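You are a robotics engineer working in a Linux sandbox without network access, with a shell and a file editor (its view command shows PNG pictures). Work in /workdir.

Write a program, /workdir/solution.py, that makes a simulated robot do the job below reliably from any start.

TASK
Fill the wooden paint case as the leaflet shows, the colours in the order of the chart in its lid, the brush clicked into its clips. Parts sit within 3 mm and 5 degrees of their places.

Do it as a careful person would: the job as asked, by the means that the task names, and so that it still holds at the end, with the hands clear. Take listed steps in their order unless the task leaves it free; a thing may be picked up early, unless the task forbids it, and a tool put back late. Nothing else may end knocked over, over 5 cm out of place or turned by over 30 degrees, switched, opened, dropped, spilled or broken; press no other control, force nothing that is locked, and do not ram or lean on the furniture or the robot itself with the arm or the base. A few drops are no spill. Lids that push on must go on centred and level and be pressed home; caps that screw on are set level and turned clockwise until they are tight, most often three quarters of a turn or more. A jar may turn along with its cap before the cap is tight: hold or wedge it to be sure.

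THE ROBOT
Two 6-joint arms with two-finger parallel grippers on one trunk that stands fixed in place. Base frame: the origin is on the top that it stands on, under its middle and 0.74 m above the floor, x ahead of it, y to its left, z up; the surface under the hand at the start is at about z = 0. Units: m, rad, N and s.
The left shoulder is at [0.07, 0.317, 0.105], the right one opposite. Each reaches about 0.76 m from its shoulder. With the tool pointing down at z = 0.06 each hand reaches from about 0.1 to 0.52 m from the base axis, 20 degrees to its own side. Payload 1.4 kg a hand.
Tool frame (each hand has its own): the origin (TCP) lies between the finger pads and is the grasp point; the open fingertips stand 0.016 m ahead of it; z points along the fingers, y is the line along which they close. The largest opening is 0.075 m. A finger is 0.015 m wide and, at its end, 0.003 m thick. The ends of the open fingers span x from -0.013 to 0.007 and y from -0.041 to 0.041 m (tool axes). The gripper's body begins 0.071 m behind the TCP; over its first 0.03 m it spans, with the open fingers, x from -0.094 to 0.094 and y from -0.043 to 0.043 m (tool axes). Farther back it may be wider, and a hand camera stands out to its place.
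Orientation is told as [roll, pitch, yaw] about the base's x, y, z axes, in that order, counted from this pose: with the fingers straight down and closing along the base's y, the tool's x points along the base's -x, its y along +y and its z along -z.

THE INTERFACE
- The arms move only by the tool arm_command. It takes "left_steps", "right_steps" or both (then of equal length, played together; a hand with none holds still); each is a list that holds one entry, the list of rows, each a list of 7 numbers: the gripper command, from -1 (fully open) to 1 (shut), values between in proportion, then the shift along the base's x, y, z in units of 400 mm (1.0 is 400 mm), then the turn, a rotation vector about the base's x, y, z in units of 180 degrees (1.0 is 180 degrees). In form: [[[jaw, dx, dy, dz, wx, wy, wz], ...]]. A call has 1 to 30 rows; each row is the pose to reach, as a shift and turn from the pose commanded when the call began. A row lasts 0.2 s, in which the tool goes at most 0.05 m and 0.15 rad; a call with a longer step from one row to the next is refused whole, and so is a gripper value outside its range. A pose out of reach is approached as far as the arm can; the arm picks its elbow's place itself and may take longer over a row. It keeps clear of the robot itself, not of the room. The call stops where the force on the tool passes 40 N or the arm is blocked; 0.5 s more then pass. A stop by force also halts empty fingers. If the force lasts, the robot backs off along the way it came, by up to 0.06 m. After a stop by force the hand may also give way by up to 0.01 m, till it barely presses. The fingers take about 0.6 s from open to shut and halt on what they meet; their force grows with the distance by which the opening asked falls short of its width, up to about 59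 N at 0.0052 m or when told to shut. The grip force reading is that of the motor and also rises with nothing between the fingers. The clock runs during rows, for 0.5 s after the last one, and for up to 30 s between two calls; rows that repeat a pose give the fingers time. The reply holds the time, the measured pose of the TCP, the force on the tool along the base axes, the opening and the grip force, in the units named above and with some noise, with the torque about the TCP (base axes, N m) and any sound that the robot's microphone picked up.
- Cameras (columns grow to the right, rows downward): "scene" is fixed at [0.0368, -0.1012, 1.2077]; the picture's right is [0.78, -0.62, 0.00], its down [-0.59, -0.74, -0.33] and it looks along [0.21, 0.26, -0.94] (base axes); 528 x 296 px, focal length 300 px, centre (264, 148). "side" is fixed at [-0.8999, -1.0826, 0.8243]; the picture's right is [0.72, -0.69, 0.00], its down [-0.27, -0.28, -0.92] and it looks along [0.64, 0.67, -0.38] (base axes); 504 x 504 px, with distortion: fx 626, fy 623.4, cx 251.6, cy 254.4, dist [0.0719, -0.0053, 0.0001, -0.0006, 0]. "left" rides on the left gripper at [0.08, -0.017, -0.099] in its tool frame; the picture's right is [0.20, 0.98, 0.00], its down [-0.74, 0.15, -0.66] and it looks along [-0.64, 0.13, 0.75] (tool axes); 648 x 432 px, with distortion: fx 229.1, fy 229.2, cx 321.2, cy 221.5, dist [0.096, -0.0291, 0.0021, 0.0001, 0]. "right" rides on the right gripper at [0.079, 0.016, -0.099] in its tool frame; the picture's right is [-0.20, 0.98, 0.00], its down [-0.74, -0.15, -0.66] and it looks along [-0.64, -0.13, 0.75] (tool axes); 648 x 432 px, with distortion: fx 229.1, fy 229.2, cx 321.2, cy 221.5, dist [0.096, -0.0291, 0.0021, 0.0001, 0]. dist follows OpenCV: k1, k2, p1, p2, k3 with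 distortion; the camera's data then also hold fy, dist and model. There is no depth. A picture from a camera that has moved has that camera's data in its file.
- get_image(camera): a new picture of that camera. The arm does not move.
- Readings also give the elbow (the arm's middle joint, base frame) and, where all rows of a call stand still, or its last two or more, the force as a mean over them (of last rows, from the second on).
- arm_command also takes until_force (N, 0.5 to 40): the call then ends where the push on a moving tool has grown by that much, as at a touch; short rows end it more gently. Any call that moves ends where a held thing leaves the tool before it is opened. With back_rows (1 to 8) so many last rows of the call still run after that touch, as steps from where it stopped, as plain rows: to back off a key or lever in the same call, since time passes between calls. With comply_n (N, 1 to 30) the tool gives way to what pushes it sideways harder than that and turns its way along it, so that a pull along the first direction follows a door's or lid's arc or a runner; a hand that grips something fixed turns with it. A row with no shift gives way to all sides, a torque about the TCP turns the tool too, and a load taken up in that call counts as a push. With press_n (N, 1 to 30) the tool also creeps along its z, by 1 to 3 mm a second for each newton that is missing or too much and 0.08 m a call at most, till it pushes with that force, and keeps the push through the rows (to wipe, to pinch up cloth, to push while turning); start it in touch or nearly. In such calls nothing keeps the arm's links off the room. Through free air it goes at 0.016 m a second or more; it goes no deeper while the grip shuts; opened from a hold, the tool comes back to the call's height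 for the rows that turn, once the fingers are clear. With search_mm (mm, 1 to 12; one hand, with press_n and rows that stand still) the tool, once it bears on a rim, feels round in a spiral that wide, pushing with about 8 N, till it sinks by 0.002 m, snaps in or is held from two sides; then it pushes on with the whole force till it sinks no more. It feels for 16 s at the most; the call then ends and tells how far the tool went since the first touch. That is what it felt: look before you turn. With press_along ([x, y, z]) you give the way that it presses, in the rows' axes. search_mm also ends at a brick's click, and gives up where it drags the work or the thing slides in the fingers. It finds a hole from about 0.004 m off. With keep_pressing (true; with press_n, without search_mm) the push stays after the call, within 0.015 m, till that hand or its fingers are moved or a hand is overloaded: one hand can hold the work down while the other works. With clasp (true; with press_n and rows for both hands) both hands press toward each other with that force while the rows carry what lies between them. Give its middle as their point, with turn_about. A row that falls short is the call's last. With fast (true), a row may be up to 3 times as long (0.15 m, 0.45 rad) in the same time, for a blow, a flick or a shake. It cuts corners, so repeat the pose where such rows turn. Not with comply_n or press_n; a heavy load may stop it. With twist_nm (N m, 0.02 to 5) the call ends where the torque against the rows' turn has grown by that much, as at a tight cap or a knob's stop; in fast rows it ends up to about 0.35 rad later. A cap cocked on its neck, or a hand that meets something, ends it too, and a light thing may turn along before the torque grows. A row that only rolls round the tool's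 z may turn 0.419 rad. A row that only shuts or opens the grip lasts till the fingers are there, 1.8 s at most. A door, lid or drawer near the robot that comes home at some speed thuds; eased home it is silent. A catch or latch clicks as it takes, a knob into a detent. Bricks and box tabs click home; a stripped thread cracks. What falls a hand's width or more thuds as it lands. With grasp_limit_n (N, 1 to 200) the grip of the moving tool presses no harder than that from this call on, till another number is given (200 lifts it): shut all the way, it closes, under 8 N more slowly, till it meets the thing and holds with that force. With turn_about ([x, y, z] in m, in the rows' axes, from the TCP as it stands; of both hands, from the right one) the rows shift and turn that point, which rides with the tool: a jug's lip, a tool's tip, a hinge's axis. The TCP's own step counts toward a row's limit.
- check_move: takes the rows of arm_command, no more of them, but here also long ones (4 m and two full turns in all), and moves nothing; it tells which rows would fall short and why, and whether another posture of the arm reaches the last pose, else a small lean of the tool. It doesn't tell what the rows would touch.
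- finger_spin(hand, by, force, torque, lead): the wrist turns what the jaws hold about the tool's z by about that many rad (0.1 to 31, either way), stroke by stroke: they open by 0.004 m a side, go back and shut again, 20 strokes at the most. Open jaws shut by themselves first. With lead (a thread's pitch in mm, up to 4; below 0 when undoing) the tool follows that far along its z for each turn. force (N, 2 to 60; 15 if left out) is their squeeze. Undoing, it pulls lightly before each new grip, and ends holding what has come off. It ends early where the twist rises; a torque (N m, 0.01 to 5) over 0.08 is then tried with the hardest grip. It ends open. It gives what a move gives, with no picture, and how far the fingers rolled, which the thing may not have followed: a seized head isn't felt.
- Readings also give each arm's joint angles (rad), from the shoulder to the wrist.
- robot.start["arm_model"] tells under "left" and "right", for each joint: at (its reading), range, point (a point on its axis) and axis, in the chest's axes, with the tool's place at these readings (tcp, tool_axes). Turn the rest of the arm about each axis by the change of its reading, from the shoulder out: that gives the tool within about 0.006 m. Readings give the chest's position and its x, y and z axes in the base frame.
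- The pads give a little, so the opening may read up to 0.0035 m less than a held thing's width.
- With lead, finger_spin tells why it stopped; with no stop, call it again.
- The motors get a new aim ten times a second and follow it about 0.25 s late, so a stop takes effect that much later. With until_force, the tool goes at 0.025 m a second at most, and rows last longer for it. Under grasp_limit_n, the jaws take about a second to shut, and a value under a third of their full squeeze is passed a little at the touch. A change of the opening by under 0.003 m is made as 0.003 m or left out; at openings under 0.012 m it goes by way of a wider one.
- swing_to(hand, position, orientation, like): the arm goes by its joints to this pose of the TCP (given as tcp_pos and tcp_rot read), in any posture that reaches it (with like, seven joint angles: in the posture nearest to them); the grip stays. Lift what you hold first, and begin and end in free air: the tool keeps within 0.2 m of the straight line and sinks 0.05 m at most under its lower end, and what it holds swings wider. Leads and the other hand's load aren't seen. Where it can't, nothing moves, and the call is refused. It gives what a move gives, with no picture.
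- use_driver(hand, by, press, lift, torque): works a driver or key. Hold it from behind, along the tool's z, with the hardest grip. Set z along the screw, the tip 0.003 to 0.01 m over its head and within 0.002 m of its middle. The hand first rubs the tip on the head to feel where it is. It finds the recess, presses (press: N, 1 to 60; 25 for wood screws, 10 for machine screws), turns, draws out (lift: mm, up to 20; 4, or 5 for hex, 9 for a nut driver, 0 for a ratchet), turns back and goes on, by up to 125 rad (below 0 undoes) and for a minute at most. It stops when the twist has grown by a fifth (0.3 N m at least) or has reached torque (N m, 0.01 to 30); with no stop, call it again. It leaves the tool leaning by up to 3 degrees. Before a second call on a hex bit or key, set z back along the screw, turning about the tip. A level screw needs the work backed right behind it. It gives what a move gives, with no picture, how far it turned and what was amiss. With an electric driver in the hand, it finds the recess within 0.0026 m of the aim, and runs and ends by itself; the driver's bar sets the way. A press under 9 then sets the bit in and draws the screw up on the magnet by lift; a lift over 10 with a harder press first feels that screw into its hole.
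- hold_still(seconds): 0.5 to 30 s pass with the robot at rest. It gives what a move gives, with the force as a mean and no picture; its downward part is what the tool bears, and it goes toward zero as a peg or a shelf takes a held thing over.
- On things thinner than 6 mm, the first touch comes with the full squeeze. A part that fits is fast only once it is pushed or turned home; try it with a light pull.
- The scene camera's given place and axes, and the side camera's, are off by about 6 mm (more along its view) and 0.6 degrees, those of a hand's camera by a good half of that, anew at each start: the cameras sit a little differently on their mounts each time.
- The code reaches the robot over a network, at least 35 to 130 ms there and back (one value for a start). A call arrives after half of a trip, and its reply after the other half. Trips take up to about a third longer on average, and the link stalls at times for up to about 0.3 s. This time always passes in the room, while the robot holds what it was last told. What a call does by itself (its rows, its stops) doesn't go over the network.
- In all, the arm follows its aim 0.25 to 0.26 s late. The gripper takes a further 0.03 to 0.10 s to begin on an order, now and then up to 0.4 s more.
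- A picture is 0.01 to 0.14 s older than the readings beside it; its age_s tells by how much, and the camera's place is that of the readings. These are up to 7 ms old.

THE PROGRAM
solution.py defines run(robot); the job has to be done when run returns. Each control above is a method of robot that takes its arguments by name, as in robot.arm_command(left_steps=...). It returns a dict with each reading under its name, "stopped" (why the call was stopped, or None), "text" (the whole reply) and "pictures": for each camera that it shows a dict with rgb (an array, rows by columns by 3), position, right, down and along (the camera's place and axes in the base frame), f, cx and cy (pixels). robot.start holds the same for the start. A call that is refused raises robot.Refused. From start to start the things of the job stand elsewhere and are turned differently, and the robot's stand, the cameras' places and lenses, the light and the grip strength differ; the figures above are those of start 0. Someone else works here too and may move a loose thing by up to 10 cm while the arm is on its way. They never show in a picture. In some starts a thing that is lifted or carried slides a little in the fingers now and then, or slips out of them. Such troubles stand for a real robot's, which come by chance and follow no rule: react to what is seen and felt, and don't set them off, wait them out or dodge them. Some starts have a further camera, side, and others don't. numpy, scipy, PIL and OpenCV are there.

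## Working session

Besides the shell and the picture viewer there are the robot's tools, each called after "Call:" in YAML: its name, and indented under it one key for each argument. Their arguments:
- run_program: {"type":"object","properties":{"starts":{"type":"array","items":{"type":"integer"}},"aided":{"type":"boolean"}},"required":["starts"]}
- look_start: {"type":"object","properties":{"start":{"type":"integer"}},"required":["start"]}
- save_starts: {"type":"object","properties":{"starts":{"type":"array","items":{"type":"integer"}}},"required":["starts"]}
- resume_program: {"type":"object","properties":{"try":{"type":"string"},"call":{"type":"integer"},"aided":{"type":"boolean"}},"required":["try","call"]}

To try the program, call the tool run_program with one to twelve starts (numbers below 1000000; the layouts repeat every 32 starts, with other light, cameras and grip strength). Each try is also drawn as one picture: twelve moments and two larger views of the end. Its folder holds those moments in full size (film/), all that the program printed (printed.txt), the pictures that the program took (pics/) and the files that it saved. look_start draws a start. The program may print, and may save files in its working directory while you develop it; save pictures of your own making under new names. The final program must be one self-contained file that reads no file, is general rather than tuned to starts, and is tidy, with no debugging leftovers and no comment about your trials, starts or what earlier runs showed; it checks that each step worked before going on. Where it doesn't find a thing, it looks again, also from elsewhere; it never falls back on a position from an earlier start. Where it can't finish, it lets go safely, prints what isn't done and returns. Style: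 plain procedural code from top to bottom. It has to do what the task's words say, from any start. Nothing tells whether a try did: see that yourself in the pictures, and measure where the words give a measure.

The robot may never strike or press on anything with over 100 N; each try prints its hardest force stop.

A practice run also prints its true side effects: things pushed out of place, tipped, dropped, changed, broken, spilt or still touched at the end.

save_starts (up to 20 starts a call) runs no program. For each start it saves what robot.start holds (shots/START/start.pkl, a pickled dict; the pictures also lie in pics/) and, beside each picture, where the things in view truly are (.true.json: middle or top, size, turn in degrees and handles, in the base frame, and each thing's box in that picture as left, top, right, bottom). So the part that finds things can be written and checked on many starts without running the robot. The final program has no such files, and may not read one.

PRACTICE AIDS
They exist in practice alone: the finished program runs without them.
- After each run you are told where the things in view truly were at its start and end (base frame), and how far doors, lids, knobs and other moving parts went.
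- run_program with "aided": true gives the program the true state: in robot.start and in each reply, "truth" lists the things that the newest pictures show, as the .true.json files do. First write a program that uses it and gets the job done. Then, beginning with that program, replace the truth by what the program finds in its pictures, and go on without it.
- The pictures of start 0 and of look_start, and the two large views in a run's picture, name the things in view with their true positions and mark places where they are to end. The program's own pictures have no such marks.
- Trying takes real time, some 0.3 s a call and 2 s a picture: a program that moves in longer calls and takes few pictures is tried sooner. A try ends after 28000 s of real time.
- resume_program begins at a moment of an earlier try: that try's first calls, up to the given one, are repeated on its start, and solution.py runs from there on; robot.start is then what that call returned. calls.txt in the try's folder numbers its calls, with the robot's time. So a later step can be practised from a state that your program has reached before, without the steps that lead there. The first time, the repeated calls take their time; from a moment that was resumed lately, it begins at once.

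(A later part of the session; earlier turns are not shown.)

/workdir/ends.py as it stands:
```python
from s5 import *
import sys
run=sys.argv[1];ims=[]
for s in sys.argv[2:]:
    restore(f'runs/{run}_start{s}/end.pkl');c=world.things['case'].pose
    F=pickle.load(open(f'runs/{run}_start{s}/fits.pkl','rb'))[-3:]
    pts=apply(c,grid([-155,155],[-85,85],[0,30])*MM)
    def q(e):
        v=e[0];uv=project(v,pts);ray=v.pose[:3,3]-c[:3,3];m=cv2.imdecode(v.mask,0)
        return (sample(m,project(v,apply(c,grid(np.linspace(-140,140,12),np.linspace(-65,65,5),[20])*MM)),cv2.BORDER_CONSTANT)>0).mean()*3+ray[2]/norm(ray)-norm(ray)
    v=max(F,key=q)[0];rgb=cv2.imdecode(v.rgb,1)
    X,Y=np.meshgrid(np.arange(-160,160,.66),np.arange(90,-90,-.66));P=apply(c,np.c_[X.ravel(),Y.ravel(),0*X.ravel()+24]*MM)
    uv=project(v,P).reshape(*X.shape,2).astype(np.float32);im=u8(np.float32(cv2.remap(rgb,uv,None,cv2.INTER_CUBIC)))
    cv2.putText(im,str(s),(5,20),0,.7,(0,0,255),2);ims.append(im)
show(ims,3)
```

```bash
cd /workdir && wc -l src/*.py && cat src/z_run.py
```

```text
   179 src/a_geom.py
   127 src/b_shapes.py
   113 src/c_grips.py
   192 src/d_move.py
   108 src/e_view.py
   333 src/f_fit.py
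   336 src/g_find.py
   270 src/h_survey.py
   157 src/i_plan.py
   402 src/j_handle.py
   168 src/z_run.py
  2385 total


def lay_out():
    """The things of the job, in the leaflet's order."""
    names = ['case', 'leaflet', 'rest', 'insert', *CHART, 'first dipper', 'second dipper', 'eraser', 'brush']
    world.things = {name: Bag(name=name, kind='pan' if name in CHART else name.split()[-1], pose=None, last=None,
                              body=None, held=False, dropped=False, fallen=False, done=False, unseen=1,
                              holds_tried=[], slides=0) for name in names}
    world.views, world.sightings, world.surveyed, world.case_shift = [], [], False, np.zeros(3)


def first_glance(robot):
    """The table reaches at least as far as the hands start out, and as far as the scene camera shows it."""
    hands = np.array([robot.start[name + '_tcp_pos'][:2] for name in ('left', 'right')])
    world.table_reach = (hands @ WALL_NORMALS).max(0) + .1
    world.scene = as_view(robot.start['pictures']['scene'])
    extend_table(world.scene)


def find_fallen(thing, views, lying, enough):
    pose, score = search_fallen(thing, views, lying)
    if score > enough + .18 * (thing.kind == 'pan'):
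        if thing.kind == 'eraser' and pose[2, 2] < -.5:
            pose = pose @ shift(0, 0, 26 * MM) @ DOWN
        thing.pose, thing.fallen, thing.dropped = pose, tilt_of(pose) > 30 * DEG, True


def seek(thing):
    """Look for a thing that is lost: round its last place first, then behind the lid and all over the table."""
    case = world.things['case']
    views, weights = [], .03 * within_reach(world.arms)
    if thing.last is not None:
        weights = weights + around(thing.last)
    if case.pose is not None and not thing.fallen:
        weights = weights + .15 * sum(around(case.pose @ shift(x, .14, 0), .08) for x in (-.1, 0, .1))
    for count in range(1, 8):
        look_further(world.arms, views, weights * thing.unseen)
        identify(views)
        if thing.pose is None and views and thing.name in SEATS and thing.last is not None:
            if (count > 2 and world.things[SEATS[thing.name].parent].pose is not None
                    and off_seat(thing, thing.last)[0] < .03):
                check_seat(views, thing)
            for lying, counts, enough in ((lying_on_table, (3, 5), .41), (lying_in_case, (5,), .3)):
                if thing.pose is None and thing.kind in SMALL and (count == 7 or thing.fallen and count in counts):
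                    find_fallen(thing, views, lying, enough)
        if thing.pose is not None:
            return
    thing.fallen, thing.unseen = False, np.sqrt(thing.unseen) * unseen(views)


def recover():
    """After a trouble: find out what the hands still hold, put that down safely, and get the fingers clear."""
    for arm in world.arms:
        thing = arm.held
        if thing and arm.width < .003:
            thing.pose, thing.held, arm.held = tool_now(arm) @ thing.in_hand, False, None
            thing.fallen, thing.holds_tried = thing.kind in SMALL, []
            lose(thing)
    for arm in world.arms:
        if arm.parked:
            continue
        if not arm.held:
            set_jaws(arm, max(arm.opening, arm.width + .006))
        if tool_now(arm)[2, 3] < .06:
            draw_back(arm)


def attempt(step, *arguments):
    """Do a step; if it goes wrong, say so and get ready to go on."""
    for action in (lambda: step(*arguments), recover, recover):
        try:
            action()
            return
        except Exception as trouble:
            print(trouble)


def find_case():
    case = world.things['case']
    if case.pose is None:
        seek(case)
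    if case.pose is None:
        raise Trouble('the case cannot be found')
    return case


def carry_on(thing):
    """Bring a part one stage nearer to its seat."""
    find_case()
    for arm in world.arms:
        if arm.held and not (arm.held is thing and put_in(arm)):
            set_down(arm, free_spots(arm.held))
    if thing.pose is None:
        seek(thing)
    if thing.done:
        return
    pick = None if thing.pose is None else plan_pick(thing)
    awkward = not pick or pick.cost > 16 and not thing.fallen and not thing.slides
    if (awkward or case_astray() and thing.slides < 3) and world.things['insert'].done:
        goal = better_case_pose(thing)
        if goal is not None:
            thing.slides += 1
            slide_case(goal)
            return
    pull = not pick and thing.pose is not None and plan_drag(thing)
    if pull:
        drag(thing, pull)
        return
    if not pick:
        trouble = Trouble(f"the {thing.name} cannot be {'found' if thing.pose is None else 'gripped'}")
        if thing.pose is not None:
            lose(thing)
        raise trouble
    pick_up(thing, pick)
    if pick.spots or not put_in(pick.arm):
        set_down(pick.arm, pick.spots or free_spots(thing))


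def inspect():
    """Look at the case from above and check every part that has been put in."""
    views = []
    for _ in range(3):
        look_further(world.arms, views, around(world.things['case'].pose))
    for thing in contents()[1:]:
        quality = sight_quality(np.array([view.pose for view in views]),
                                thing.pose[None, :3, 3] + [0, 0, .016], tall_blocks())
        if not check_seat([views[quality.argmax()]], thing):
            closer = []
            for _ in range(3):
                look_further(world.arms, closer, around(thing.pose, .05))
            check_seat(closer, thing)


def return_case():
    """Slide the case back to within its play of where it stood."""
    case = find_case()
    slide_case(along(world.case_shift, CASE_PLAY / norm(world.case_shift) * .8 - 1) @ case.pose)


def stand_clear(arm):
    if arm.held:
        set_down(arm, free_spots(arm.held))
    park(arm)


def run(robot):
    lay_out()
    first_glance(robot)
    set_up_arms(robot)
    attempt(wake_up)
    attempt(survey)
    world.surveyed = True
    for _ in range(3):
        for name in SEATS:
            thing = world.things[name]
            for _ in range(8):
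                if not thing.done and (name == 'insert' or world.things['insert'].done):
                    attempt(carry_on, thing)
        if case_astray() and not any(arm.held for arm in world.arms):
            attempt(return_case)
        if contents() and world.things['case'].pose is not None and not any(arm.held for arm in world.arms):
            attempt(inspect)
        if len(contents()) == len(SEATS):
            break
    for arm in world.arms:
        attempt(stand_clear, arm)
    left = [name for name in SEATS if not world.things[name].done]
    print('not done: ' + ', '.join(left) if left else 'The case is filled.')
```

```bash
cd /workdir && cat dbg.py | head -120; rm -rf src_025; cp -r src src_025; df -h /workdir | tail -1; du -sh runs
```

```text
import pickle,time
np.set_printoptions(precision=1,suppress=True,linewidth=170,legacy='1.25')
TRUE={};CALLS=[0];LOG=[];FITS=[];TAG=[''];LAST=[0];JL=[];SEEN=set()
CAP=[1400]
def say(*a):open('log.txt','a').write(' '.join(str(x) for x in a)+'\n')
class Enough(BaseException):pass
class Spy:
    def __init__(s,r):s.r=r;s.start=r.start;s.Refused=r.Refused;s.keep(r.start);s.clock=0
    def keep(s,rep):
        for t in rep.get('truth') or []:TRUE[t['name']]=t
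    def __getattr__(s,n):
        def f(**k):
            if CALLS[0]>CAP[0]:raise Enough()
            rep=getattr(s.r,n)(**k);CALLS[0]+=1;s.keep(rep);s.clock=rep.get('clock',s.clock)
            odd=[l for l in rep.get('text','').split('\n') if n!='get_image' and not l.startswith(('left_','right_','clock','chest','left joints allow','right joints allow','stops so far','head pan')) and l.strip()]+[k for k in rep if k not in SEEN and not SEEN.add(k) and CALLS[0]>3 and k!='taken' and 'mean' not in k and 'allow' not in k]
            if rep.get('stopped') or odd:say('   !!',CALLS[0],str(rep.get('stopped'))[:70],str(odd)[:200])
            return rep
        return f
def tname(t):return {'case':'wooden paint case','insert':'white pan insert'}.get(t.name,t.name+' paint pan')
def tpose(t):
    x=TRUE.get(tname(t));return None if x is None else flat(*x['centre'][:2],x['yaw']*DEG,x['centre'][2]-{'case':.013,'insert':.0155,'pan':.008}[t.kind])
def mmdeg(T):return twist(T)*np.r_[[1e3]*3,[1/DEG]*3]
def slim(v):
    w=Bag(**{k:x for k,x in vars(v).items() if k not in('pans','to_edge','edge_pixels','telling','busy')});w.hand=v.arm.name;w.arm=None
    w.rgb=cv2.imencode('.jpg',v.rgb.astype(np.uint8),[1,97,cv2.IMWRITE_JPEG_SAMPLING_FACTOR,cv2.IMWRITE_JPEG_SAMPLING_FACTOR_444])[1];w.mask=cv2.imencode('.png',v.mask)[1];w.labels=None;return w
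def save(tag,pix=False):
    d=dict(vars(world));d['robot']=None;R=[(v,v.rgb,v.mask,v.labels) for v in world.views]
    for v,r,m,l in R:
        if pix and r is not None:v.rgb=r.astype(np.uint8)
        else:v.rgb=v.mask=v.labels=None
    pickle.dump((d,TRUE),open(tag+'.pkl','wb'))
    for v,r,m,l in R:v.rgb,v.mask,v.labels=r,m,l
def report():
    P=[(t,tpose(t)) for t in world.things.values() if t.pose is not None and tpose(t) is not None]
    if len(P)>3:
        A=np.array([T[:2,3] for t,T in P]);B=np.array([t.pose[:2,3] for t,T in P]);ok=norm(A-B)<.04
        a,b=(A-A[ok].mean(0))@[1,1j],(B-B[ok].mean(0))@[1,1j];ang=np.angle((b*a.conj())[ok].sum());e=np.abs(a*np.exp(1j*ang)-b)*1e3
        say('  err median',np.median(e).round(1),'bad',[(t.name,x.round(1)) for (t,T),x in zip(P,e) if x>2.5])
    say('  views',len(world.views),'missing',[t.name for t in world.things.values() if t.pose is None],'clock',world.robot.clock,'calls',CALLS[0],'cpu',round(time.process_time()),'MB',__import__('resource').getrusage(0).ru_maxrss//1024)
def wrap(name):
    def deco(g):
        f=globals()[name];globals()[name]=lambda *a,**k:g(f,*a,**k)
    return deco
@wrap('measure')
def _(f,view,thing,pose,spread):
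    r=f(view,thing,pose,spread)
    if TAG[0]:
        if LAST[0] is not view:LAST[0]=view;FITS.append((slim(view),TAG[0],CALLS[0],[]))
        FITS[-1][3].append((thing.name,thing.kind+'!'*bool(thing.fallen),inv(view.pose)@pose,r and r.pose,r and r.support,r and r.share));thing.dbg=r and (round(r.support,2),round(r.share,2))
    return r
@wrap('play')
def _(f,arm,*a,**k):
    r=f(arm,*a,**k);JL.append((CALLS[0],arm.name,arm.aim,arm.q,arm.force,np.array(r[arm.name+'_ft_torque']),arm.width));return r
def rel(t):
    H=world.things[SEATS[t.name].parent].pose@SEATS[t.name].home
    return min((mmdeg(inv(H)@t.pose@S) for S in TURNS[t.kind]),key=lambda x:norm(x[3:]))
def f1(x):return '['+' '.join('%.1f'%v for v in x)+']'
@wrap('look_at_load')
def _(f,arm):
    t=arm.held;old=t.gripped;v=f(arm);F=FITS[-1][3]
    say('   c%d load'%CALLS[0],[x[4] and round(x[4],2) for x in F[:2]],'SLID'*(old is not t.gripped),f1(mmdeg(t.in_hand@inv(old))),'w%.1f'%(arm.width*1e3),'F',f1(arm.force));return v
@wrap('locate')
def _(f,view,thing,*a):
    old=thing.pose;r=f(view,thing,*a);h=view.arm.held
    say('   c%d loc'%CALLS[0],thing.name,getattr(thing,'dbg',0),f1(mmdeg(inv(old)@thing.pose)) if r else 'FAILED','rel '+f1(rel(h)) if h else '');return r
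@wrap('lose')
def _(f,t):say('   LOST',t.name,getattr(t,'dbg',0));f(t)
@wrap('plan_pick')
def _(f,t,*a,**k):
    TAG[0]=t.name;t0=time.process_time();p=f(t,*a,**k)
    say(t.name,'call',CALLS[0],p and (p.arm.name,round(p.cost,1),'w',round(p.grip['width']*1e3),'lean',round(np.arcsin((t.pose@p.hold)[2,0])/DEG),'FALLEN'*bool(t.fallen),'via spot' if p.spots else ''),'%.1fs'%(time.process_time()-t0));return p
@wrap('off_seat')
def _(f,t,pose):
    r=f(t,pose)
    if t.held:say('   c%d IN'%CALLS[0],t.name,f1([r[0]*1e3,r[1]*1e3,r[2]/DEG]),'ok' if r[0]<.007 and r[1]<.0043 else 'MISSED')
    return r
@wrap('click_in')
def _(f,arm,tools):r=f(arm,tools);say('   c%d CLICK'%CALLS[0],r);return r
@wrap('put_in')
def _(f,arm):
    r=f(arm)
    if not r:say('   NO WAY IN')
    return r
@wrap('seek')
def _(f,t):say('   SEEK',t.name,CALLS[0]);TAG[0]='seek';f(t);say('   found',t.pose is not None)
@wrap('slide_case')
def _(f,goal):
    c=world.things['case'];say('SLIDE',CALLS[0],f1(mmdeg(inv(c.pose)@goal)),[t.name for t in in_the_way(goal)]);f(goal);say('   slid',f1(mmdeg(inv(goal)@c.pose)))
@wrap('better_case_pose')
def _(f,t):t0=time.process_time();r=f(t);say('   better case pose',r is not None,'%.1fs'%(time.process_time()-t0));return r
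@wrap('check_seat')
def _(f,view,t):
    r=f(view,t);par=world.things[SEATS[t.name].parent];F=[x for x in FITS[-1][3] if x[0]==t.name and x[3] is not None][-2:]
    say('   c%d seat'%CALLS[0],t.name,t.done,'n%d'%len(view),'' if r else 'OPEN',*['%.2f/%.2f %s'%(x[4],x[5],f1(mmdeg(inv(x[2])@x[3])[:5])) for x in F],
        'TRUE '+f1(mmdeg(inv(tpose(par)@SEATS[t.name].home)@tpose(t))[:3]) if tpose(t) is not None and tpose(par) is not None else '');return r
@wrap('drag')
def _(f,t,p):say('DRAG',CALLS[0],t.name,round(p.cost,1),truly(t));f(t,p);say('   dragged',truly(t))
@wrap('survey')
def _(f):f();report();save('survey',True)
def print(*a):say('PRINT',CALLS[0],*a)
@wrap('run')
def _(f,robot):
    try:f(Spy(robot));report()
    except Enough:say('CAP');report()
    except Exception:
        import traceback;say('CRASH',traceback.format_exc())
    finally:finish();save('end')
def finish():
    pickle.dump(FITS,open('fits.pkl','wb'));pickle.dump(JL,open('joints.pkl','wb'));say('DONE',len(contents()),[n for n in SEATS if not world.things[n].done])
def truly(t):
    x=TRUE.get(tname(t));c=tpose(world.things['case'])
    return '' if x is None else 'true %s tilt %s in case frame %s'%(x['centre'],x.get('tilt'),f1(apply(inv(c),[x['centre']])[0]*1e3) if c is not None else '')
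@wrap('search_fallen')
def _(f,t,views,lying):
    t0=time.process_time();P,sc=f(t,views,lying);tag='fallen%d'%CALLS[0];save(tag);pickle.dump((t.name,[slim(v) for v in views],P,sc),open(tag+'v.pkl','wb'))
    say('   c%d FALLEN'%CALLS[0],t.name,lying.__name__[6:],round(sc,2),P is not None and (f1(P[:3,3]*1e3),'up',f1(P[2,:3])),'last',f1(t.last[:3,3]*1e3),truly(t),'%.1fs'%(time.process_time()-t0));return P,sc
@wrap('carry_on')
def _(f,t):
    if not any(a.held for a in world.arms):save('at%d'%CALLS[0])
/dev/vda        252G   15G   67G  18% /
13G	runs
```

Call:
run_program:
  starts: [269,275,278,283,284,285,286,287,258,280,262,290]
  aided: true

```text
start 269: the program ran to its end; ended at 1635 s after 865 calls; force stops 0; side effects: none; picture: runs/025_start269/film.png
truly, at the start (base frame, m): wooden paint case middle [0.557, -0.015, 0.013], turned 13.0 degrees; white pan insert middle [0.605, -0.267, 0.016], turned 151.0 degrees; yellow paint pan middle [0.326, 0.466, 0.008], turned -177.0 degrees; orange paint pan middle [0.296, -0.195, 0.008], turned 92.0 degrees; red paint pan middle [0.183, -0.226, 0.008], turned 166.0 degrees; pink paint pan middle [0.444, 0.41, 0.008], turned 57.0 degrees; purple paint pan middle [0.339, -0.102, 0.008], turned 159.0 degrees; blue paint pan middle [0.249, 0.052, 0.008], turned 7.0 degrees; teal paint pan middle [0.346, 0.272, 0.008], turned 123.0 degrees; green paint pan middle [0.244, -0.278, 0.008], turned -34.0 degrees; gold paint pan middle [0.118, 0.046, 0.008], turned 173.0 degrees; beige paint pan middle [0.204, 0.242, 0.008], turned -95.0 degrees; brown paint pan middle [0.231, -0.02, 0.008], turned 27.0 degrees; grey paint pan middle [0.341, 0.406, 0.008], turned -116.0 degrees; black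 paint pan middle [0.256, 0.34, 0.008], turned -148.0 degrees; white paint pan middle [0.432, -0.385, 0.008], turned 178.0 degrees
truly, at the end (base frame, m): wooden paint case middle [0.522, -0.028, 0.013], turned 12.0 degrees; white pan insert middle [0.49, -0.034, 0.023], turned -168.0 degrees; yellow paint pan middle [0.394, -0.016, 0.018], turned -168.0 degrees; orange paint pan middle [0.423, -0.009, 0.018], turned 12.0 degrees; red paint pan middle [0.452, -0.003, 0.018], turned -168.0 degrees; pink paint pan middle [0.482, 0.003, 0.018], turned 12.0 degrees; purple paint pan middle [0.511, 0.01, 0.018], turned -168.0 degrees; blue paint pan middle [0.541, 0.016, 0.018], turned 12.0 degrees; teal paint pan middle [0.57, 0.022, 0.018], turned 12.0 degrees; green paint pan middle [0.41, -0.091, 0.018], turned 12.0 degrees; gold paint pan middle [0.439, -0.084, 0.018], turned -168.0 degrees; beige paint pan middle [0.469, -0.077, 0.018], turned -168.0 degrees; brown paint pan middle [0.498, -0.071, 0.018], turned 12.0 degrees; grey paint pan middle [0.527, -0.064, 0.018], turned -168.0 degrees; black paint pan middle [0.557, -0.058, 0.018], turned 12.0 degrees; white paint pan middle [0.586, -0.052, 0.018], turned -168.0 degrees

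start 275: the program ran to its end; ended at 1208 s after 672 calls; force stops 0; side effects: none; picture: runs/025_start275/film.png
truly, at the start (base frame, m): wooden paint case middle [0.534, 0.04, 0.013], turned -87.0 degrees; white pan insert middle [0.52, -0.289, 0.016], turned -68.0 degrees; yellow paint pan middle [0.295, 0.265, 0.008], turned -92.0 degrees; orange paint pan middle [0.369, -0.241, 0.008], turned 0.0 degrees; red paint pan middle [0.27, -0.247, 0.008], turned -149.0 degrees; pink paint pan middle [0.285, 0.044, 0.008], turned -71.0 degrees; purple paint pan middle [0.313, -0.093, 0.008], turned -110.0 degrees; blue paint pan middle [0.399, 0.063, 0.008], turned 104.0 degrees; teal paint pan middle [0.131, 0.051, 0.008], turned 88.0 degrees; green paint pan middle [0.187, -0.052, 0.008], turned -33.0 degrees; gold paint pan middle [0.182, 0.513, 0.008], turned -27.0 degrees; beige paint pan middle [0.289, 0.415, 0.008], turned 5.0 degrees; brown paint pan middle [0.377, -0.069, 0.008], turned -140.0 degrees; grey paint pan middle [0.369, 0.46, 0.008], turned 162.0 degrees; black paint pan middle [0.331, 0.168, 0.008], turned -73.0 degrees; white paint pan middle [0.239, 0.15, 0.008], turned -178.0 degrees
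truly, at the end (base frame, m): wooden paint case middle [0.535, 0.041, 0.013], turned -88.0 degrees; white pan insert middle [0.533, 0.074, 0.023], turned -88.0 degrees; yellow paint pan middle [0.568, 0.165, 0.018], turned -88.0 degrees; orange paint pan middle [0.569, 0.135, 0.018], turned 92.0 degrees; red paint pan middle [0.571, 0.105, 0.018], turned -88.0 degrees; pink paint pan middle [0.571, 0.075, 0.018], turned -88.0 degrees; purple paint pan middle [0.573, 0.045, 0.018], turned -88.0 degrees; blue paint pan middle [0.574, 0.016, 0.018], turned 92.0 degrees; teal paint pan middle [0.575, -0.015, 0.018], turned 92.0 degrees; green paint pan middle [0.492, 0.163, 0.018], turned -88.0 degrees; gold paint pan middle [0.493, 0.132, 0.018], turned -88.0 degrees; beige paint pan middle [0.495, 0.102, 0.018], turned -88.0 degrees; brown paint pan middle [0.496, 0.072, 0.018], turned 92.0 degrees; grey paint pan middle [0.497, 0.042, 0.018], turned 91.0 degrees; black paint pan middle [0.498, 0.013, 0.018], turned -88.0 degrees; white paint pan middle [0.499, -0.017, 0.018], turned 92.0 degrees

start 278: the program ran to its end; ended at 1201 s after 594 calls; force stops 0; side effects: none; picture: runs/025_start278/film.png
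truly, at the start (base frame, m): wooden paint case middle [0.32, 0.05, 0.013], turned -90.0 degrees; white pan insert middle [0.581, -0.256, 0.016], turned 133.0 degrees; yellow paint pan middle [0.132, 0.171, 0.008], turned -73.0 degrees; orange paint pan middle [0.501, -0.082, 0.008], turned 107.0 degrees; red paint pan middle [0.102, -0.158, 0.008], turned -21.0 degrees; pink paint pan middle [0.533, 0.027, 0.008], turned 27.0 degrees; purple paint pan middle [0.2, -0.309, 0.008], turned -150.0 degrees; blue paint pan middle [0.237, 0.46, 0.008], turned 43.0 degrees; teal paint pan middle [0.387, 0.475, 0.008], turned 89.0 degrees; green paint pan middle [0.388, -0.185, 0.008], turned -95.0 degrees; gold paint pan middle [0.184, 0.101, 0.008], turned 150.0 degrees; beige paint pan middle [0.359, 0.371, 0.008], turned 138.0 degrees; brown paint pan middle [0.281, -0.445, 0.008], turned -118.0 degrees; grey paint pan middle [0.19, 0.317, 0.008], turned -102.0 degrees; black paint pan middle [0.212, 0.236, 0.008], turned 125.0 degrees; white paint pan middle [0.321, -0.181, 0.008], turned 48.0 degrees
truly, at the end (base frame, m): wooden paint case middle [0.32, 0.05, 0.013], turned -90.0 degrees; white pan insert middle [0.32, 0.083, 0.023], turned 90.0 degrees; yellow paint pan middle [0.358, 0.173, 0.018], turned 90.0 degrees; orange paint pan middle [0.358, 0.143, 0.018], turned 90.0 degrees; red paint pan middle [0.358, 0.113, 0.018], turned 90.0 degrees; pink paint pan middle [0.358, 0.083, 0.018], turned 90.0 degrees; purple paint pan middle [0.358, 0.053, 0.018], turned -90.0 degrees; blue paint pan middle [0.358, 0.023, 0.018], turned -90.0 degrees; teal paint pan middle [0.358, -0.007, 0.018], turned -90.0 degrees; green paint pan middle [0.281, 0.173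, 0.018], turned -90.0 degrees; gold paint pan middle [0.282, 0.143, 0.018], turned 90.0 degrees; beige paint pan middle [0.282, 0.113, 0.018], turned 90.0 degrees; brown paint pan middle [0.281, 0.083, 0.018], turned -90.0 degrees; grey paint pan middle [0.282, 0.052, 0.018], turned 90.0 degrees; black paint pan middle [0.282, 0.023, 0.018], turned 90.0 degrees; white paint pan middle [0.281, -0.007, 0.018], turned 89.0 degrees

start 283: the program ran to its end; ended at 1197 s after 650 calls; force stops 0; side effects: none; picture: runs/025_start283/film.png
truly, at the start (base frame, m): wooden paint case middle [0.541, 0.203, 0.013], turned -10.0 degrees; white pan insert middle [0.604, -0.14, 0.016], turned -33.0 degrees; yellow paint pan middle [0.337, 0.412, 0.008], turned -88.0 degrees; orange paint pan middle [0.363, 0.057, 0.008], turned 92.0 degrees; red paint pan middle [0.346, -0.115, 0.008], turned -161.0 degrees; pink paint pan middle [0.408, 0.54, 0.008], turned -128.0 degrees; purple paint pan middle [0.059, -0.106, 0.008], turned -71.0 degrees; blue paint pan middle [0.195, 0.411, 0.008], turned -167.0 degrees; teal paint pan middle [0.259, 0.155, 0.008], turned -120.0 degrees; green paint pan middle [0.134, -0.117, 0.008], turned 12.0 degrees; gold paint pan middle [0.217, 0.087, 0.008], turned 122.0 degrees; beige paint pan middle [0.156, 0.344, 0.008], turned -97.0 degrees; brown paint pan middle [0.237, -0.091, 0.008], turned -127.0 degrees; grey paint pan middle [0.245, 0.282, 0.008], turned -161.0 degrees; black paint pan middle [0.25, 0.404, 0.008], turned 130.0 degrees; white paint pan middle [0.318, 0.001, 0.008], turned -145.0 degrees
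truly, at the end (base frame, m): wooden paint case middle [0.54, 0.204, 0.013], turned -10.0 degrees; white pan insert middle [0.508, 0.21, 0.023], turned -10.0 degrees; yellow paint pan middle [0.426, 0.262, 0.018], turned 170.0 degrees; orange paint pan middle [0.456, 0.257, 0.018], turned 170.0 degrees; red paint pan middle [0.486, 0.252, 0.018], turned 170.0 degrees; pink paint pan middle [0.515, 0.247, 0.018], turned 170.0 degrees; purple paint pan middle [0.545, 0.242, 0.018], turned -10.0 degrees; blue paint pan middle [0.574, 0.237, 0.018], turned 170.0 degrees; teal paint pan middle [0.604, 0.232, 0.018], turned 170.0 degrees; green paint pan middle [0.413, 0.188, 0.018], turned -10.0 degrees; gold paint pan middle [0.443, 0.183, 0.018], turned 170.0 degrees; beige paint pan middle [0.472, 0.178, 0.018], turned 170.0 degrees; brown paint pan middle [0.502, 0.172, 0.018], turned -10.0 degrees; grey paint pan middle [0.531, 0.167, 0.018], turned 170.0 degrees; black paint pan middle [0.561, 0.162, 0.018], turned 170.0 degrees; white paint pan middle [0.591, 0.157, 0.018], turned 170.0 degrees

start 284: the program ran to its end; ended at 1401 s after 699 calls; force stops 0; side effects: none; picture: runs/025_start284/film.png
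truly, at the start (base frame, m): wooden paint case middle [0.318, 0.005, 0.013], turned -93.0 degrees; white pan insert middle [0.502, -0.324, 0.016], turned -127.0 degrees; yellow paint pan middle [0.368, 0.409, 0.008], turned 169.0 degrees; orange paint pan middle [0.167, 0.031, 0.008], turned -167.0 degrees; red paint pan middle [0.089, -0.028, 0.008], turned -7.0 degrees; pink paint pan middle [0.201, 0.175, 0.008], turned -157.0 degrees; purple paint pan middle [0.233, -0.261, 0.008], turned 6.0 degrees; blue paint pan middle [0.127, 0.415, 0.008], turned 177.0 degrees; teal paint pan middle [0.164, 0.242, 0.008], turned -170.0 degrees; green paint pan middle [0.533, -0.005, 0.008], turned -1.0 degrees; gold paint pan middle [0.397, 0.189, 0.008], turned 98.0 degrees; beige paint pan middle [0.537, 0.218, 0.008], turned 30.0 degrees; brown paint pan middle [0.158, -0.423, 0.008], turned -141.0 degrees; grey paint pan middle [0.334, 0.23, 0.008], turned 98.0 degrees; black paint pan middle [0.349, 0.326, 0.008], turned -95.0 degrees; white paint pan middle [0.236, -0.395, 0.008], turned 88.0 degrees
truly, at the end (base frame, m): wooden paint case middle [0.318, 0.005, 0.013], turned -93.0 degrees; white pan insert middle [0.32, 0.038, 0.023], turned -93.0 degrees; yellow paint pan middle [0.362, 0.126, 0.018], turned 87.0 degrees; orange paint pan middle [0.361, 0.096, 0.018], turned -93.0 degrees; red paint pan middle [0.36, 0.066, 0.018], turned 87.0 degrees; pink paint pan middle [0.358, 0.036, 0.018], turned 87.0 degrees; purple paint pan middle [0.357, 0.006, 0.018], turned 87.0 degrees; blue paint pan middle [0.356, -0.024, 0.018], turned 87.0 degrees; teal paint pan middle [0.354, -0.054, 0.018], turned 87.0 degrees; green paint pan middle [0.286, 0.129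, 0.018], turned 87.0 degrees; gold paint pan middle [0.285, 0.1, 0.018], turned 87.0 degrees; beige paint pan middle [0.283, 0.069, 0.018], turned 88.0 degrees; brown paint pan middle [0.283, 0.04, 0.018], turned -92.0 degrees; grey paint pan middle [0.281, 0.009, 0.018], turned -93.0 degrees; black paint pan middle [0.28, -0.021, 0.018], turned -93.0 degrees; white paint pan middle [0.278, -0.051, 0.018], turned -93.0 degrees

start 285: the program ran to its end; ended at 1249 s after 704 calls; force stops 0; side effects: none; picture: runs/025_start285/film.png
truly, at the start (base frame, m): wooden paint case middle [0.224, 0.099, 0.013], turned 81.0 degrees; white pan insert middle [0.615, -0.266, 0.016], turned 83.0 degrees; yellow paint pan middle [0.309, 0.485, 0.008], turned 149.0 degrees; orange paint pan middle [0.309, -0.301, 0.008], turned -180.0 degrees; red paint pan middle [0.402, -0.007, 0.008], turned -131.0 degrees; pink paint pan middle [0.262, 0.374, 0.008], turned 5.0 degrees; purple paint pan middle [0.395, -0.258, 0.008], turned -24.0 degrees; blue paint pan middle [0.409, 0.076, 0.008], turned 160.0 degrees; teal paint pan middle [0.591, -0.016, 0.008], turned -24.0 degrees; green paint pan middle [0.187, -0.157, 0.008], turned 166.0 degrees; gold paint pan middle [0.367, 0.165, 0.008], turned -139.0 degrees; beige paint pan middle [0.513, 0.165, 0.008], turned -139.0 degrees; brown paint pan middle [0.387, -0.096, 0.008], turned -31.0 degrees; grey paint pan middle [0.174, 0.311, 0.008], turned 179.0 degrees; black paint pan middle [0.43, 0.221, 0.008], turned -99.0 degrees; white paint pan middle [0.524, -0.098, 0.008], turned 111.0 degrees
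truly, at the end (base frame, m): wooden paint case middle [0.224, 0.099, 0.013], turned 81.0 degrees; white pan insert middle [0.219, 0.067, 0.023], turned -99.0 degrees; yellow paint pan middle [0.168, -0.017, 0.018], turned 81.0 degrees; orange paint pan middle [0.172, 0.013, 0.018], turned -99.0 degrees; red paint pan middle [0.177, 0.042, 0.018], turned -99.0 degrees; pink paint pan middle [0.181, 0.072, 0.018], turned -99.0 degrees; purple paint pan middle [0.186, 0.102, 0.018], turned 82.0 degrees; blue paint pan middle [0.19, 0.132, 0.018], turned -99.0 degrees; teal paint pan middle [0.195, 0.161, 0.018], turned -99.0 degrees; green paint pan middle [0.243, -0.028, 0.018], turned -98.0 degrees; gold paint pan middle [0.247, 0.002, 0.018], turned -99.0 degrees; beige paint pan middle [0.252, 0.031, 0.018], turned -99.0 degrees; brown paint pan middle [0.256, 0.061, 0.018], turned 81.0 degrees; grey paint pan middle [0.261, 0.091, 0.018], turned -99.0 degrees; black paint pan middle [0.265, 0.121, 0.018], turned -99.0 degrees; white paint pan middle [0.27, 0.15, 0.018], turned 81.0 degrees

start 286: the program ran to its end; ended at 989 s after 493 calls; force stops 0; side effects: none; picture: runs/025_start286/film.png
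truly, at the start (base frame, m): wooden paint case middle [0.507, 0.171, 0.013], turned -35.0 degrees; white pan insert middle [0.578, -0.166, 0.016], turned -70.0 degrees; yellow paint pan middle [0.256, 0.383, 0.008], turned 38.0 degrees; orange paint pan middle [0.361, -0.127, 0.008], turned -158.0 degrees; red paint pan middle [0.269, 0.057, 0.008], turned -63.0 degrees; pink paint pan middle [0.24, 0.199, 0.008], turned 64.0 degrees; purple paint pan middle [0.077, 0.108, 0.008], turned -152.0 degrees; blue paint pan middle [0.417, 0.457, 0.008], turned 163.0 degrees; teal paint pan middle [0.115, 0.55, 0.008], turned -66.0 degrees; green paint pan middle [0.376, -0.067, 0.008], turned -115.0 degrees; gold paint pan middle [0.202, 0.147, 0.008], turned -72.0 degrees; beige paint pan middle [0.1, 0.454, 0.008], turned 160.0 degrees; brown paint pan middle [0.113, -0.137, 0.008], turned 131.0 degrees; grey paint pan middle [0.366, 0.488, 0.008], turned -3.0 degrees; black paint pan middle [0.218, 0.559, 0.008], turned 87.0 degrees; white paint pan middle [0.2, 0.037, 0.008], turned 22.0 degrees
truly, at the end (base frame, m): wooden paint case middle [0.506, 0.17, 0.013], turned -34.0 degrees; white pan insert middle [0.479, 0.188, 0.023], turned -34.0 degrees; yellow paint pan middle [0.426, 0.271, 0.018], turned -34.0 degrees; orange paint pan middle [0.451, 0.254, 0.018], turned -35.0 degrees; red paint pan middle [0.476, 0.237, 0.018], turned -34.0 degrees; pink paint pan middle [0.5, 0.22, 0.018], turned -35.0 degrees; purple paint pan middle [0.525, 0.203, 0.018], turned -35.0 degrees; blue paint pan middle [0.55, 0.186, 0.018], turned 145.0 degrees; teal paint pan middle [0.575, 0.169, 0.018], turned 145.0 degrees; green paint pan middle [0.383, 0.208, 0.018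], turned 146.0 degrees; gold paint pan middle [0.408, 0.191, 0.018], turned -34.0 degrees; beige paint pan middle [0.433, 0.174, 0.018], turned 146.0 degrees; brown paint pan middle [0.458, 0.157, 0.018], turned -34.0 degrees; grey paint pan middle [0.483, 0.14, 0.018], turned -34.0 degrees; black paint pan middle [0.507, 0.123, 0.018], turned -34.0 degrees; white paint pan middle [0.532, 0.106, 0.018], turned -34.0 degrees

start 287: the program ran to its end; ended at 1537 s after 709 calls; force stops 0; side effects: none; picture: runs/025_start287/film.png
truly, at the start (base frame, m): wooden paint case middle [0.356, -0.055, 0.013], turned -97.0 degrees; white pan insert middle [0.502, -0.345, 0.016], turned -89.0 degrees; yellow paint pan middle [0.276, 0.198, 0.008], turned 94.0 degrees; orange paint pan middle [0.102, -0.084, 0.008], turned -21.0 degrees; red paint pan middle [0.244, -0.333, 0.008], turned 170.0 degrees; pink paint pan middle [0.316, 0.436, 0.008], turned 100.0 degrees; purple paint pan middle [0.196, -0.427, 0.008], turned 79.0 degrees; blue paint pan middle [0.556, 0.082, 0.008], turned -145.0 degrees; teal paint pan middle [0.261, 0.261, 0.008], turned 96.0 degrees; green paint pan middle [0.222, -0.232, 0.008], turned 10.0 degrees; gold paint pan middle [0.195, 0.236, 0.008], turned 104.0 degrees; beige paint pan middle [0.16, -0.007, 0.008], turned 76.0 degrees; brown paint pan middle [0.518, -0.093, 0.008], turned 90.0 degrees; grey paint pan middle [0.279, 0.387, 0.008], turned 109.0 degrees; black paint pan middle [0.488, 0.399, 0.008], turned -134.0 degrees; white paint pan middle [0.305, -0.349, 0.008], turned -84.0 degrees
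truly, at the end (base frame, m): wooden paint case middle [0.323, -0.05, 0.013], turned -95.0 degrees; white pan insert middle [0.325, -0.018, 0.023], turned -95.0 degrees; yellow paint pan middle [0.37, 0.069, 0.018], turned -95.0 degrees; orange paint pan middle [0.367, 0.039, 0.018], turned -95.0 degrees; red paint pan middle [0.365, 0.009, 0.018], turned -95.0 degrees; pink paint pan middle [0.363, -0.021, 0.018], turned -95.0 degrees; purple paint pan middle [0.36, -0.05, 0.018], turned -94.0 degrees; blue paint pan middle [0.358, -0.081, 0.018], turned -95.0 degrees; teal paint pan middle [0.356, -0.111, 0.018], turned 85.0 degrees; green paint pan middle [0.294, 0.075, 0.018], turned 85.0 degrees; gold paint pan middle [0.292, 0.045, 0.018], turned 85.0 degrees; beige paint pan middle [0.289, 0.015, 0.018], turned 85.0 degrees; brown paint pan middle [0.287, -0.014, 0.018], turned 85.0 degrees; grey paint pan middle [0.284, -0.045, 0.018], turned -95.0 degrees; black paint pan middle [0.282, -0.075, 0.018], turned 85.0 degrees; white paint pan middle [0.28, -0.105, 0.018], turned -95.0 degrees

start 258: the program ran to its end; ended at 1206 s after 640 calls; force stops 0; side effects: none; picture: runs/025_start258/film.png
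truly, at the start (base frame, m): wooden paint case middle [0.255, -0.033, 0.013], turned 159.0 degrees; white pan insert middle [0.671, -0.177, 0.016], turned -85.0 degrees; yellow paint pan middle [0.14, 0.127, 0.008], turned -4.0 degrees; orange paint pan middle [0.156, -0.275, 0.008], turned 108.0 degrees; red paint pan middle [0.382, -0.217, 0.008], turned -5.0 degrees; pink paint pan middle [0.226, 0.332, 0.008], turned -108.0 degrees; purple paint pan middle [0.33, -0.314, 0.008], turned 97.0 degrees; blue paint pan middle [0.365, 0.204, 0.008], turned -155.0 degrees; teal paint pan middle [0.263, 0.541, 0.008], turned 33.0 degrees; green paint pan middle [0.229, -0.259, 0.008], turned 79.0 degrees; gold paint pan middle [0.202, 0.423, 0.008], turned 156.0 degrees; beige paint pan middle [0.193, 0.145, 0.008], turned 135.0 degrees; brown paint pan middle [0.428, -0.335, 0.008], turned -126.0 degrees; grey paint pan middle [0.49, 0.481, 0.008], turned -154.0 degrees; black paint pan middle [0.271, 0.187, 0.008], turned -177.0 degrees; white paint pan middle [0.463, -0.407, 0.008], turned 142.0 degrees
truly, at the end (base frame, m): wooden paint case middle [0.255, -0.033, 0.013], turned 159.0 degrees; white pan insert middle [0.285, -0.045, 0.023], turned -21.0 degrees; yellow paint pan middle [0.356, -0.112, 0.018], turned -21.0 degrees; orange paint pan middle [0.328, -0.102, 0.018], turned 159.0 degrees; red paint pan middle [0.3, -0.091, 0.018], turned 159.0 degrees; pink paint pan middle [0.272, -0.081, 0.018], turned 159.0 degrees; purple paint pan middle [0.244, -0.069, 0.018], turned -21.0 degrees; blue paint pan middle [0.215, -0.059, 0.018], turned 159.0 degrees; teal paint pan middle [0.188, -0.049, 0.018], turned -21.0 degrees; green paint pan middle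 [0.383, -0.041, 0.018], turned 159.0 degrees; gold paint pan middle [0.355, -0.031, 0.018], turned 159.0 degrees; beige paint pan middle [0.327, -0.02, 0.018], turned 159.0 degrees; brown paint pan middle [0.299, -0.009, 0.018], turned 160.0 degrees; grey paint pan middle [0.27, 0.001, 0.018], turned 159.0 degrees; black paint pan middle [0.243, 0.012, 0.018], turned 159.0 degrees; white paint pan middle [0.215, 0.023, 0.018], turned 159.0 degrees

start 280: the program ran to its end; ended at 2613 s after 1203 calls; force stops 0; side effects: none; picture: runs/025_start280/film.png
truly, at the start (base frame, m): wooden paint case middle [0.433, 0.256, 0.013], turned -63.0 degrees; white pan insert middle [0.259, -0.175, 0.016], turned -71.0 degrees; yellow paint pan middle [0.361, 0.576, 0.008], turned -51.0 degrees; orange paint pan middle [0.22, 0.238, 0.008], turned -151.0 degrees; red paint pan middle [0.188, 0.359, 0.008], turned 85.0 degrees; pink paint pan middle [0.63, 0.163, 0.008], turned -163.0 degrees; purple paint pan middle [0.129, 0.077, 0.008], turned 130.0 degrees; blue paint pan middle [0.537, 0.484, 0.008], turned 13.0 degrees; teal paint pan middle [0.635, 0.478, 0.008], turned -48.0 degrees; green paint pan middle [0.438, -0.017, 0.008], turned 121.0 degrees; gold paint pan middle [0.606, 0.352, 0.008], turned -155.0 degrees; beige paint pan middle [0.437, 0.629, 0.008], turned -49.0 degrees; brown paint pan middle [0.267, 0.031, 0.008], turned -140.0 degrees; grey paint pan middle [0.52, 0.423, 0.008], turned -123.0 degrees; black paint pan middle [0.759, 0.471, 0.008], turned -108.0 degrees; white paint pan middle [0.335, 0.062, 0.008], turned 89.0 degrees
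truly, at the end (base frame, m): wooden paint case middle [0.509, 0.231, 0.013], turned -46.0 degrees; white pan insert middle [0.488, 0.254, 0.023], turned -46.0 degrees; yellow paint pan middle [0.453, 0.346, 0.018], turned -46.0 degrees; orange paint pan middle [0.474, 0.324, 0.018], turned -46.0 degrees; red paint pan middle [0.495, 0.302, 0.018], turned -46.0 degrees; pink paint pan middle [0.515, 0.28, 0.018], turned -46.0 degrees; purple paint pan middle [0.535, 0.259, 0.018], turned 134.0 degrees; blue paint pan middle [0.556, 0.237, 0.018], turned -46.0 degrees; teal paint pan middle [0.577, 0.216, 0.018], turned -46.0 degrees; green paint pan middle [0.398, 0.293, 0.018], turned 134.0 degrees; gold paint pan middle [0.419, 0.271, 0.018], turned -46.0 degrees; beige paint pan middle [0.439, 0.249, 0.018], turned -46.0 degrees; brown paint pan middle [0.46, 0.228, 0.018], turned 134.0 degrees; grey paint pan middle [0.48, 0.206, 0.018], turned -46.0 degrees; black paint pan middle [0.502, 0.185, 0.018], turned 133.0 degrees; white paint pan middle [0.522, 0.163, 0.018], turned -46.0 degrees

start 262: the program ran to its end; ended at 1354 s after 697 calls; force stops 0; side effects: none; picture: runs/025_start262/film.png
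truly, at the start (base frame, m): wooden paint case middle [0.316, -0.119, 0.013], turned -95.0 degrees; white pan insert middle [0.619, -0.439, 0.016], turned 111.0 degrees; yellow paint pan middle [0.162, 0.181, 0.008], turned 62.0 degrees; orange paint pan middle [0.304, -0.455, 0.008], turned -22.0 degrees; red paint pan middle [0.111, -0.463, 0.008], turned 113.0 degrees; pink paint pan middle [0.571, -0.09, 0.008], turned -120.0 degrees; purple paint pan middle [0.318, -0.551, 0.008], turned 47.0 degrees; blue paint pan middle [0.453, 0.039, 0.008], turned -92.0 degrees; teal paint pan middle [0.292, 0.086, 0.008], turned -22.0 degrees; green paint pan middle [0.241, -0.5, 0.008], turned 102.0 degrees; gold paint pan middle [0.229, 0.109, 0.008], turned -168.0 degrees; beige paint pan middle [0.299, 0.226, 0.008], turned -14.0 degrees; brown paint pan middle [0.261, -0.326, 0.008], turned -122.0 degrees; grey paint pan middle [0.306, 0.147, 0.008], turned -90.0 degrees; black paint pan middle [0.39, 0.261, 0.008], turned 8.0 degrees; white paint pan middle [0.154, -0.231, 0.008], turned 131.0 degrees
truly, at the end (base frame, m): wooden paint case middle [0.316, -0.119, 0.013], turned -95.0 degrees; white pan insert middle [0.318, -0.087, 0.023], turned 86.0 degrees; yellow paint pan middle [0.364, -0.001, 0.018], turned -94.0 degrees; orange paint pan middle [0.361, -0.03, 0.018], turned 85.0 degrees; red paint pan middle [0.359, -0.06, 0.018], turned -95.0 degrees; pink paint pan middle [0.357, -0.09, 0.018], turned -94.0 degrees; purple paint pan middle [0.354, -0.12, 0.018], turned -94.0 degrees; blue paint pan middle [0.352, -0.15, 0.018], turned -94.0 degrees; teal paint pan middle [0.35, -0.18, 0.018], turned 86.0 degrees; green paint pan middle [0.287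, 0.005, 0.018], turned -94.0 degrees; gold paint pan middle [0.285, -0.025, 0.018], turned 86.0 degrees; beige paint pan middle [0.283, -0.055, 0.018], turned -94.0 degrees; brown paint pan middle [0.28, -0.084, 0.018], turned 86.0 degrees; grey paint pan middle [0.279, -0.114, 0.018], turned -94.0 degrees; black paint pan middle [0.276, -0.144, 0.018], turned -94.0 degrees; white paint pan middle [0.273, -0.174, 0.018], turned -95.0 degrees

start 290: the program ran to its end; ended at 1195 s after 627 calls; force stops 0; side effects: none; picture: runs/025_start290/film.png
truly, at the start (base frame, m): wooden paint case middle [0.255, -0.033, 0.013], turned 159.0 degrees; white pan insert middle [0.671, -0.177, 0.016], turned -85.0 degrees; yellow paint pan middle [0.14, 0.127, 0.008], turned -4.0 degrees; orange paint pan middle [0.156, -0.275, 0.008], turned 108.0 degrees; red paint pan middle [0.382, -0.217, 0.008], turned -5.0 degrees; pink paint pan middle [0.226, 0.332, 0.008], turned -108.0 degrees; purple paint pan middle [0.33, -0.314, 0.008], turned 97.0 degrees; blue paint pan middle [0.365, 0.204, 0.008], turned -155.0 degrees; teal paint pan middle [0.263, 0.541, 0.008], turned 33.0 degrees; green paint pan middle [0.229, -0.259, 0.008], turned 79.0 degrees; gold paint pan middle [0.202, 0.423, 0.008], turned 156.0 degrees; beige paint pan middle [0.193, 0.145, 0.008], turned 135.0 degrees; brown paint pan middle [0.428, -0.335, 0.008], turned -126.0 degrees; grey paint pan middle [0.49, 0.481, 0.008], turned -154.0 degrees; black paint pan middle [0.271, 0.187, 0.008], turned -177.0 degrees; white paint pan middle [0.463, -0.407, 0.008], turned 142.0 degrees
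truly, at the end (base frame, m): wooden paint case middle [0.255, -0.033, 0.013], turned 159.0 degrees; white pan insert middle [0.285, -0.044, 0.023], turned -21.0 degrees; yellow paint pan middle [0.355, -0.112, 0.018], turned -21.0 degrees; orange paint pan middle [0.327, -0.101, 0.018], turned 159.0 degrees; red paint pan middle [0.3, -0.09, 0.018], turned 159.0 degrees; pink paint pan middle [0.272, -0.08, 0.018], turned 159.0 degrees; purple paint pan middle [0.243, -0.069, 0.018], turned -21.0 degrees; blue paint pan middle [0.216, -0.059, 0.018], turned 159.0 degrees; teal paint pan middle [0.188, -0.048, 0.018], turned -21.0 degrees; green paint pan middle [0.383, -0.041, 0.018], turned 159.0 degrees; gold paint pan middle [0.355, -0.03, 0.018], turned -21.0 degrees; beige paint pan middle [0.327, -0.02, 0.018], turned 159.0 degrees; brown paint pan middle [0.299, -0.009, 0.018], turned 159.0 degrees; grey paint pan middle [0.27, 0.002, 0.018], turned 159.0 degrees; black paint pan middle [0.243, 0.013, 0.018], turned 159.0 degrees; white paint pan middle [0.215, 0.024, 0.018], turned 159.0 degrees
```

```bash
cd /workdir; for s in 269 275 278 283 284 285 286 287 258 280 262 290; do echo "== $s"; grep -E 'PRINT|CRASH|CAP|^DONE' runs/025_start$s/log.txt | cut -c1-150 | uniq | head -14; done; python3 ends.py 025 269 275 278 283 284 285 286 287 258 280 262 290
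```

```text
== 269
PRINT 144 the right arm stopped in row 11 (right hand): the held thing left the tool; the commanded pose is now the measured one
PRINT 745 the left arm stopped in row 5 (left hand): the held thing left the tool; the commanded pose is now the measured one
PRINT 865 The case is filled.
DONE 19 []
== 275
PRINT 59 the right arm stopped in row 5 (right hand): the held thing left the tool; the commanded pose is now the measured one
PRINT 672 The case is filled.
DONE 19 []
== 278
PRINT 594 The case is filled.
DONE 19 []
== 283
PRINT 188 the right arm fell short
PRINT 650 The case is filled.
DONE 19 []
== 284
PRINT 157 the right arm stopped in row 7 (right hand): the held thing left the tool; the commanded pose is now the measured one
PRINT 199 the right arm stopped in row 5 (right hand): the held thing left the tool; the commanded pose is now the measured one
PRINT 374 the green has been moved
PRINT 699 The case is filled.
DONE 19 []
== 285
PRINT 489 the left arm fell short
PRINT 704 The case is filled.
DONE 19 []
== 286
PRINT 300 no free way for the left arm
PRINT 301 no free way for the left arm
PRINT 493 The case is filled.
DONE 19 []
== 287
PRINT 539 the second dipper cannot be found
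PRINT 561 the second dipper cannot be found
PRINT 709 The case is filled.
DONE 19 []
== 258
PRINT 158 the red is not where it was
PRINT 640 The case is filled.
DONE 19 []
== 280
PRINT 531 the left arm stopped in row 29 (left hand): the arm was blocked (forearm on something outside); the commanded pose is now the measured one
PRINT 582 the insert is not where it was
PRINT 599 the case cannot be found
PRINT 620 the case cannot be found
PRINT 638 the case cannot be found
PRINT 656 the case cannot be found
PRINT 676 the case cannot be found
PRINT 714 the insert is not where it was
PRINT 733 the case cannot be found
PRINT 1203 The case is filled.
DONE 19 []
== 262
PRINT 175 the right arm stopped in row 5 (right hand): the held thing left the tool; the commanded pose is now the measured one
PRINT 400 the left arm stopped in row 9 (left hand): the held thing left the tool; the commanded pose is now the measured one
PRINT 697 The case is filled.
DONE 19 []
== 290
PRINT 627 The case is filled.
DONE 19 []
```

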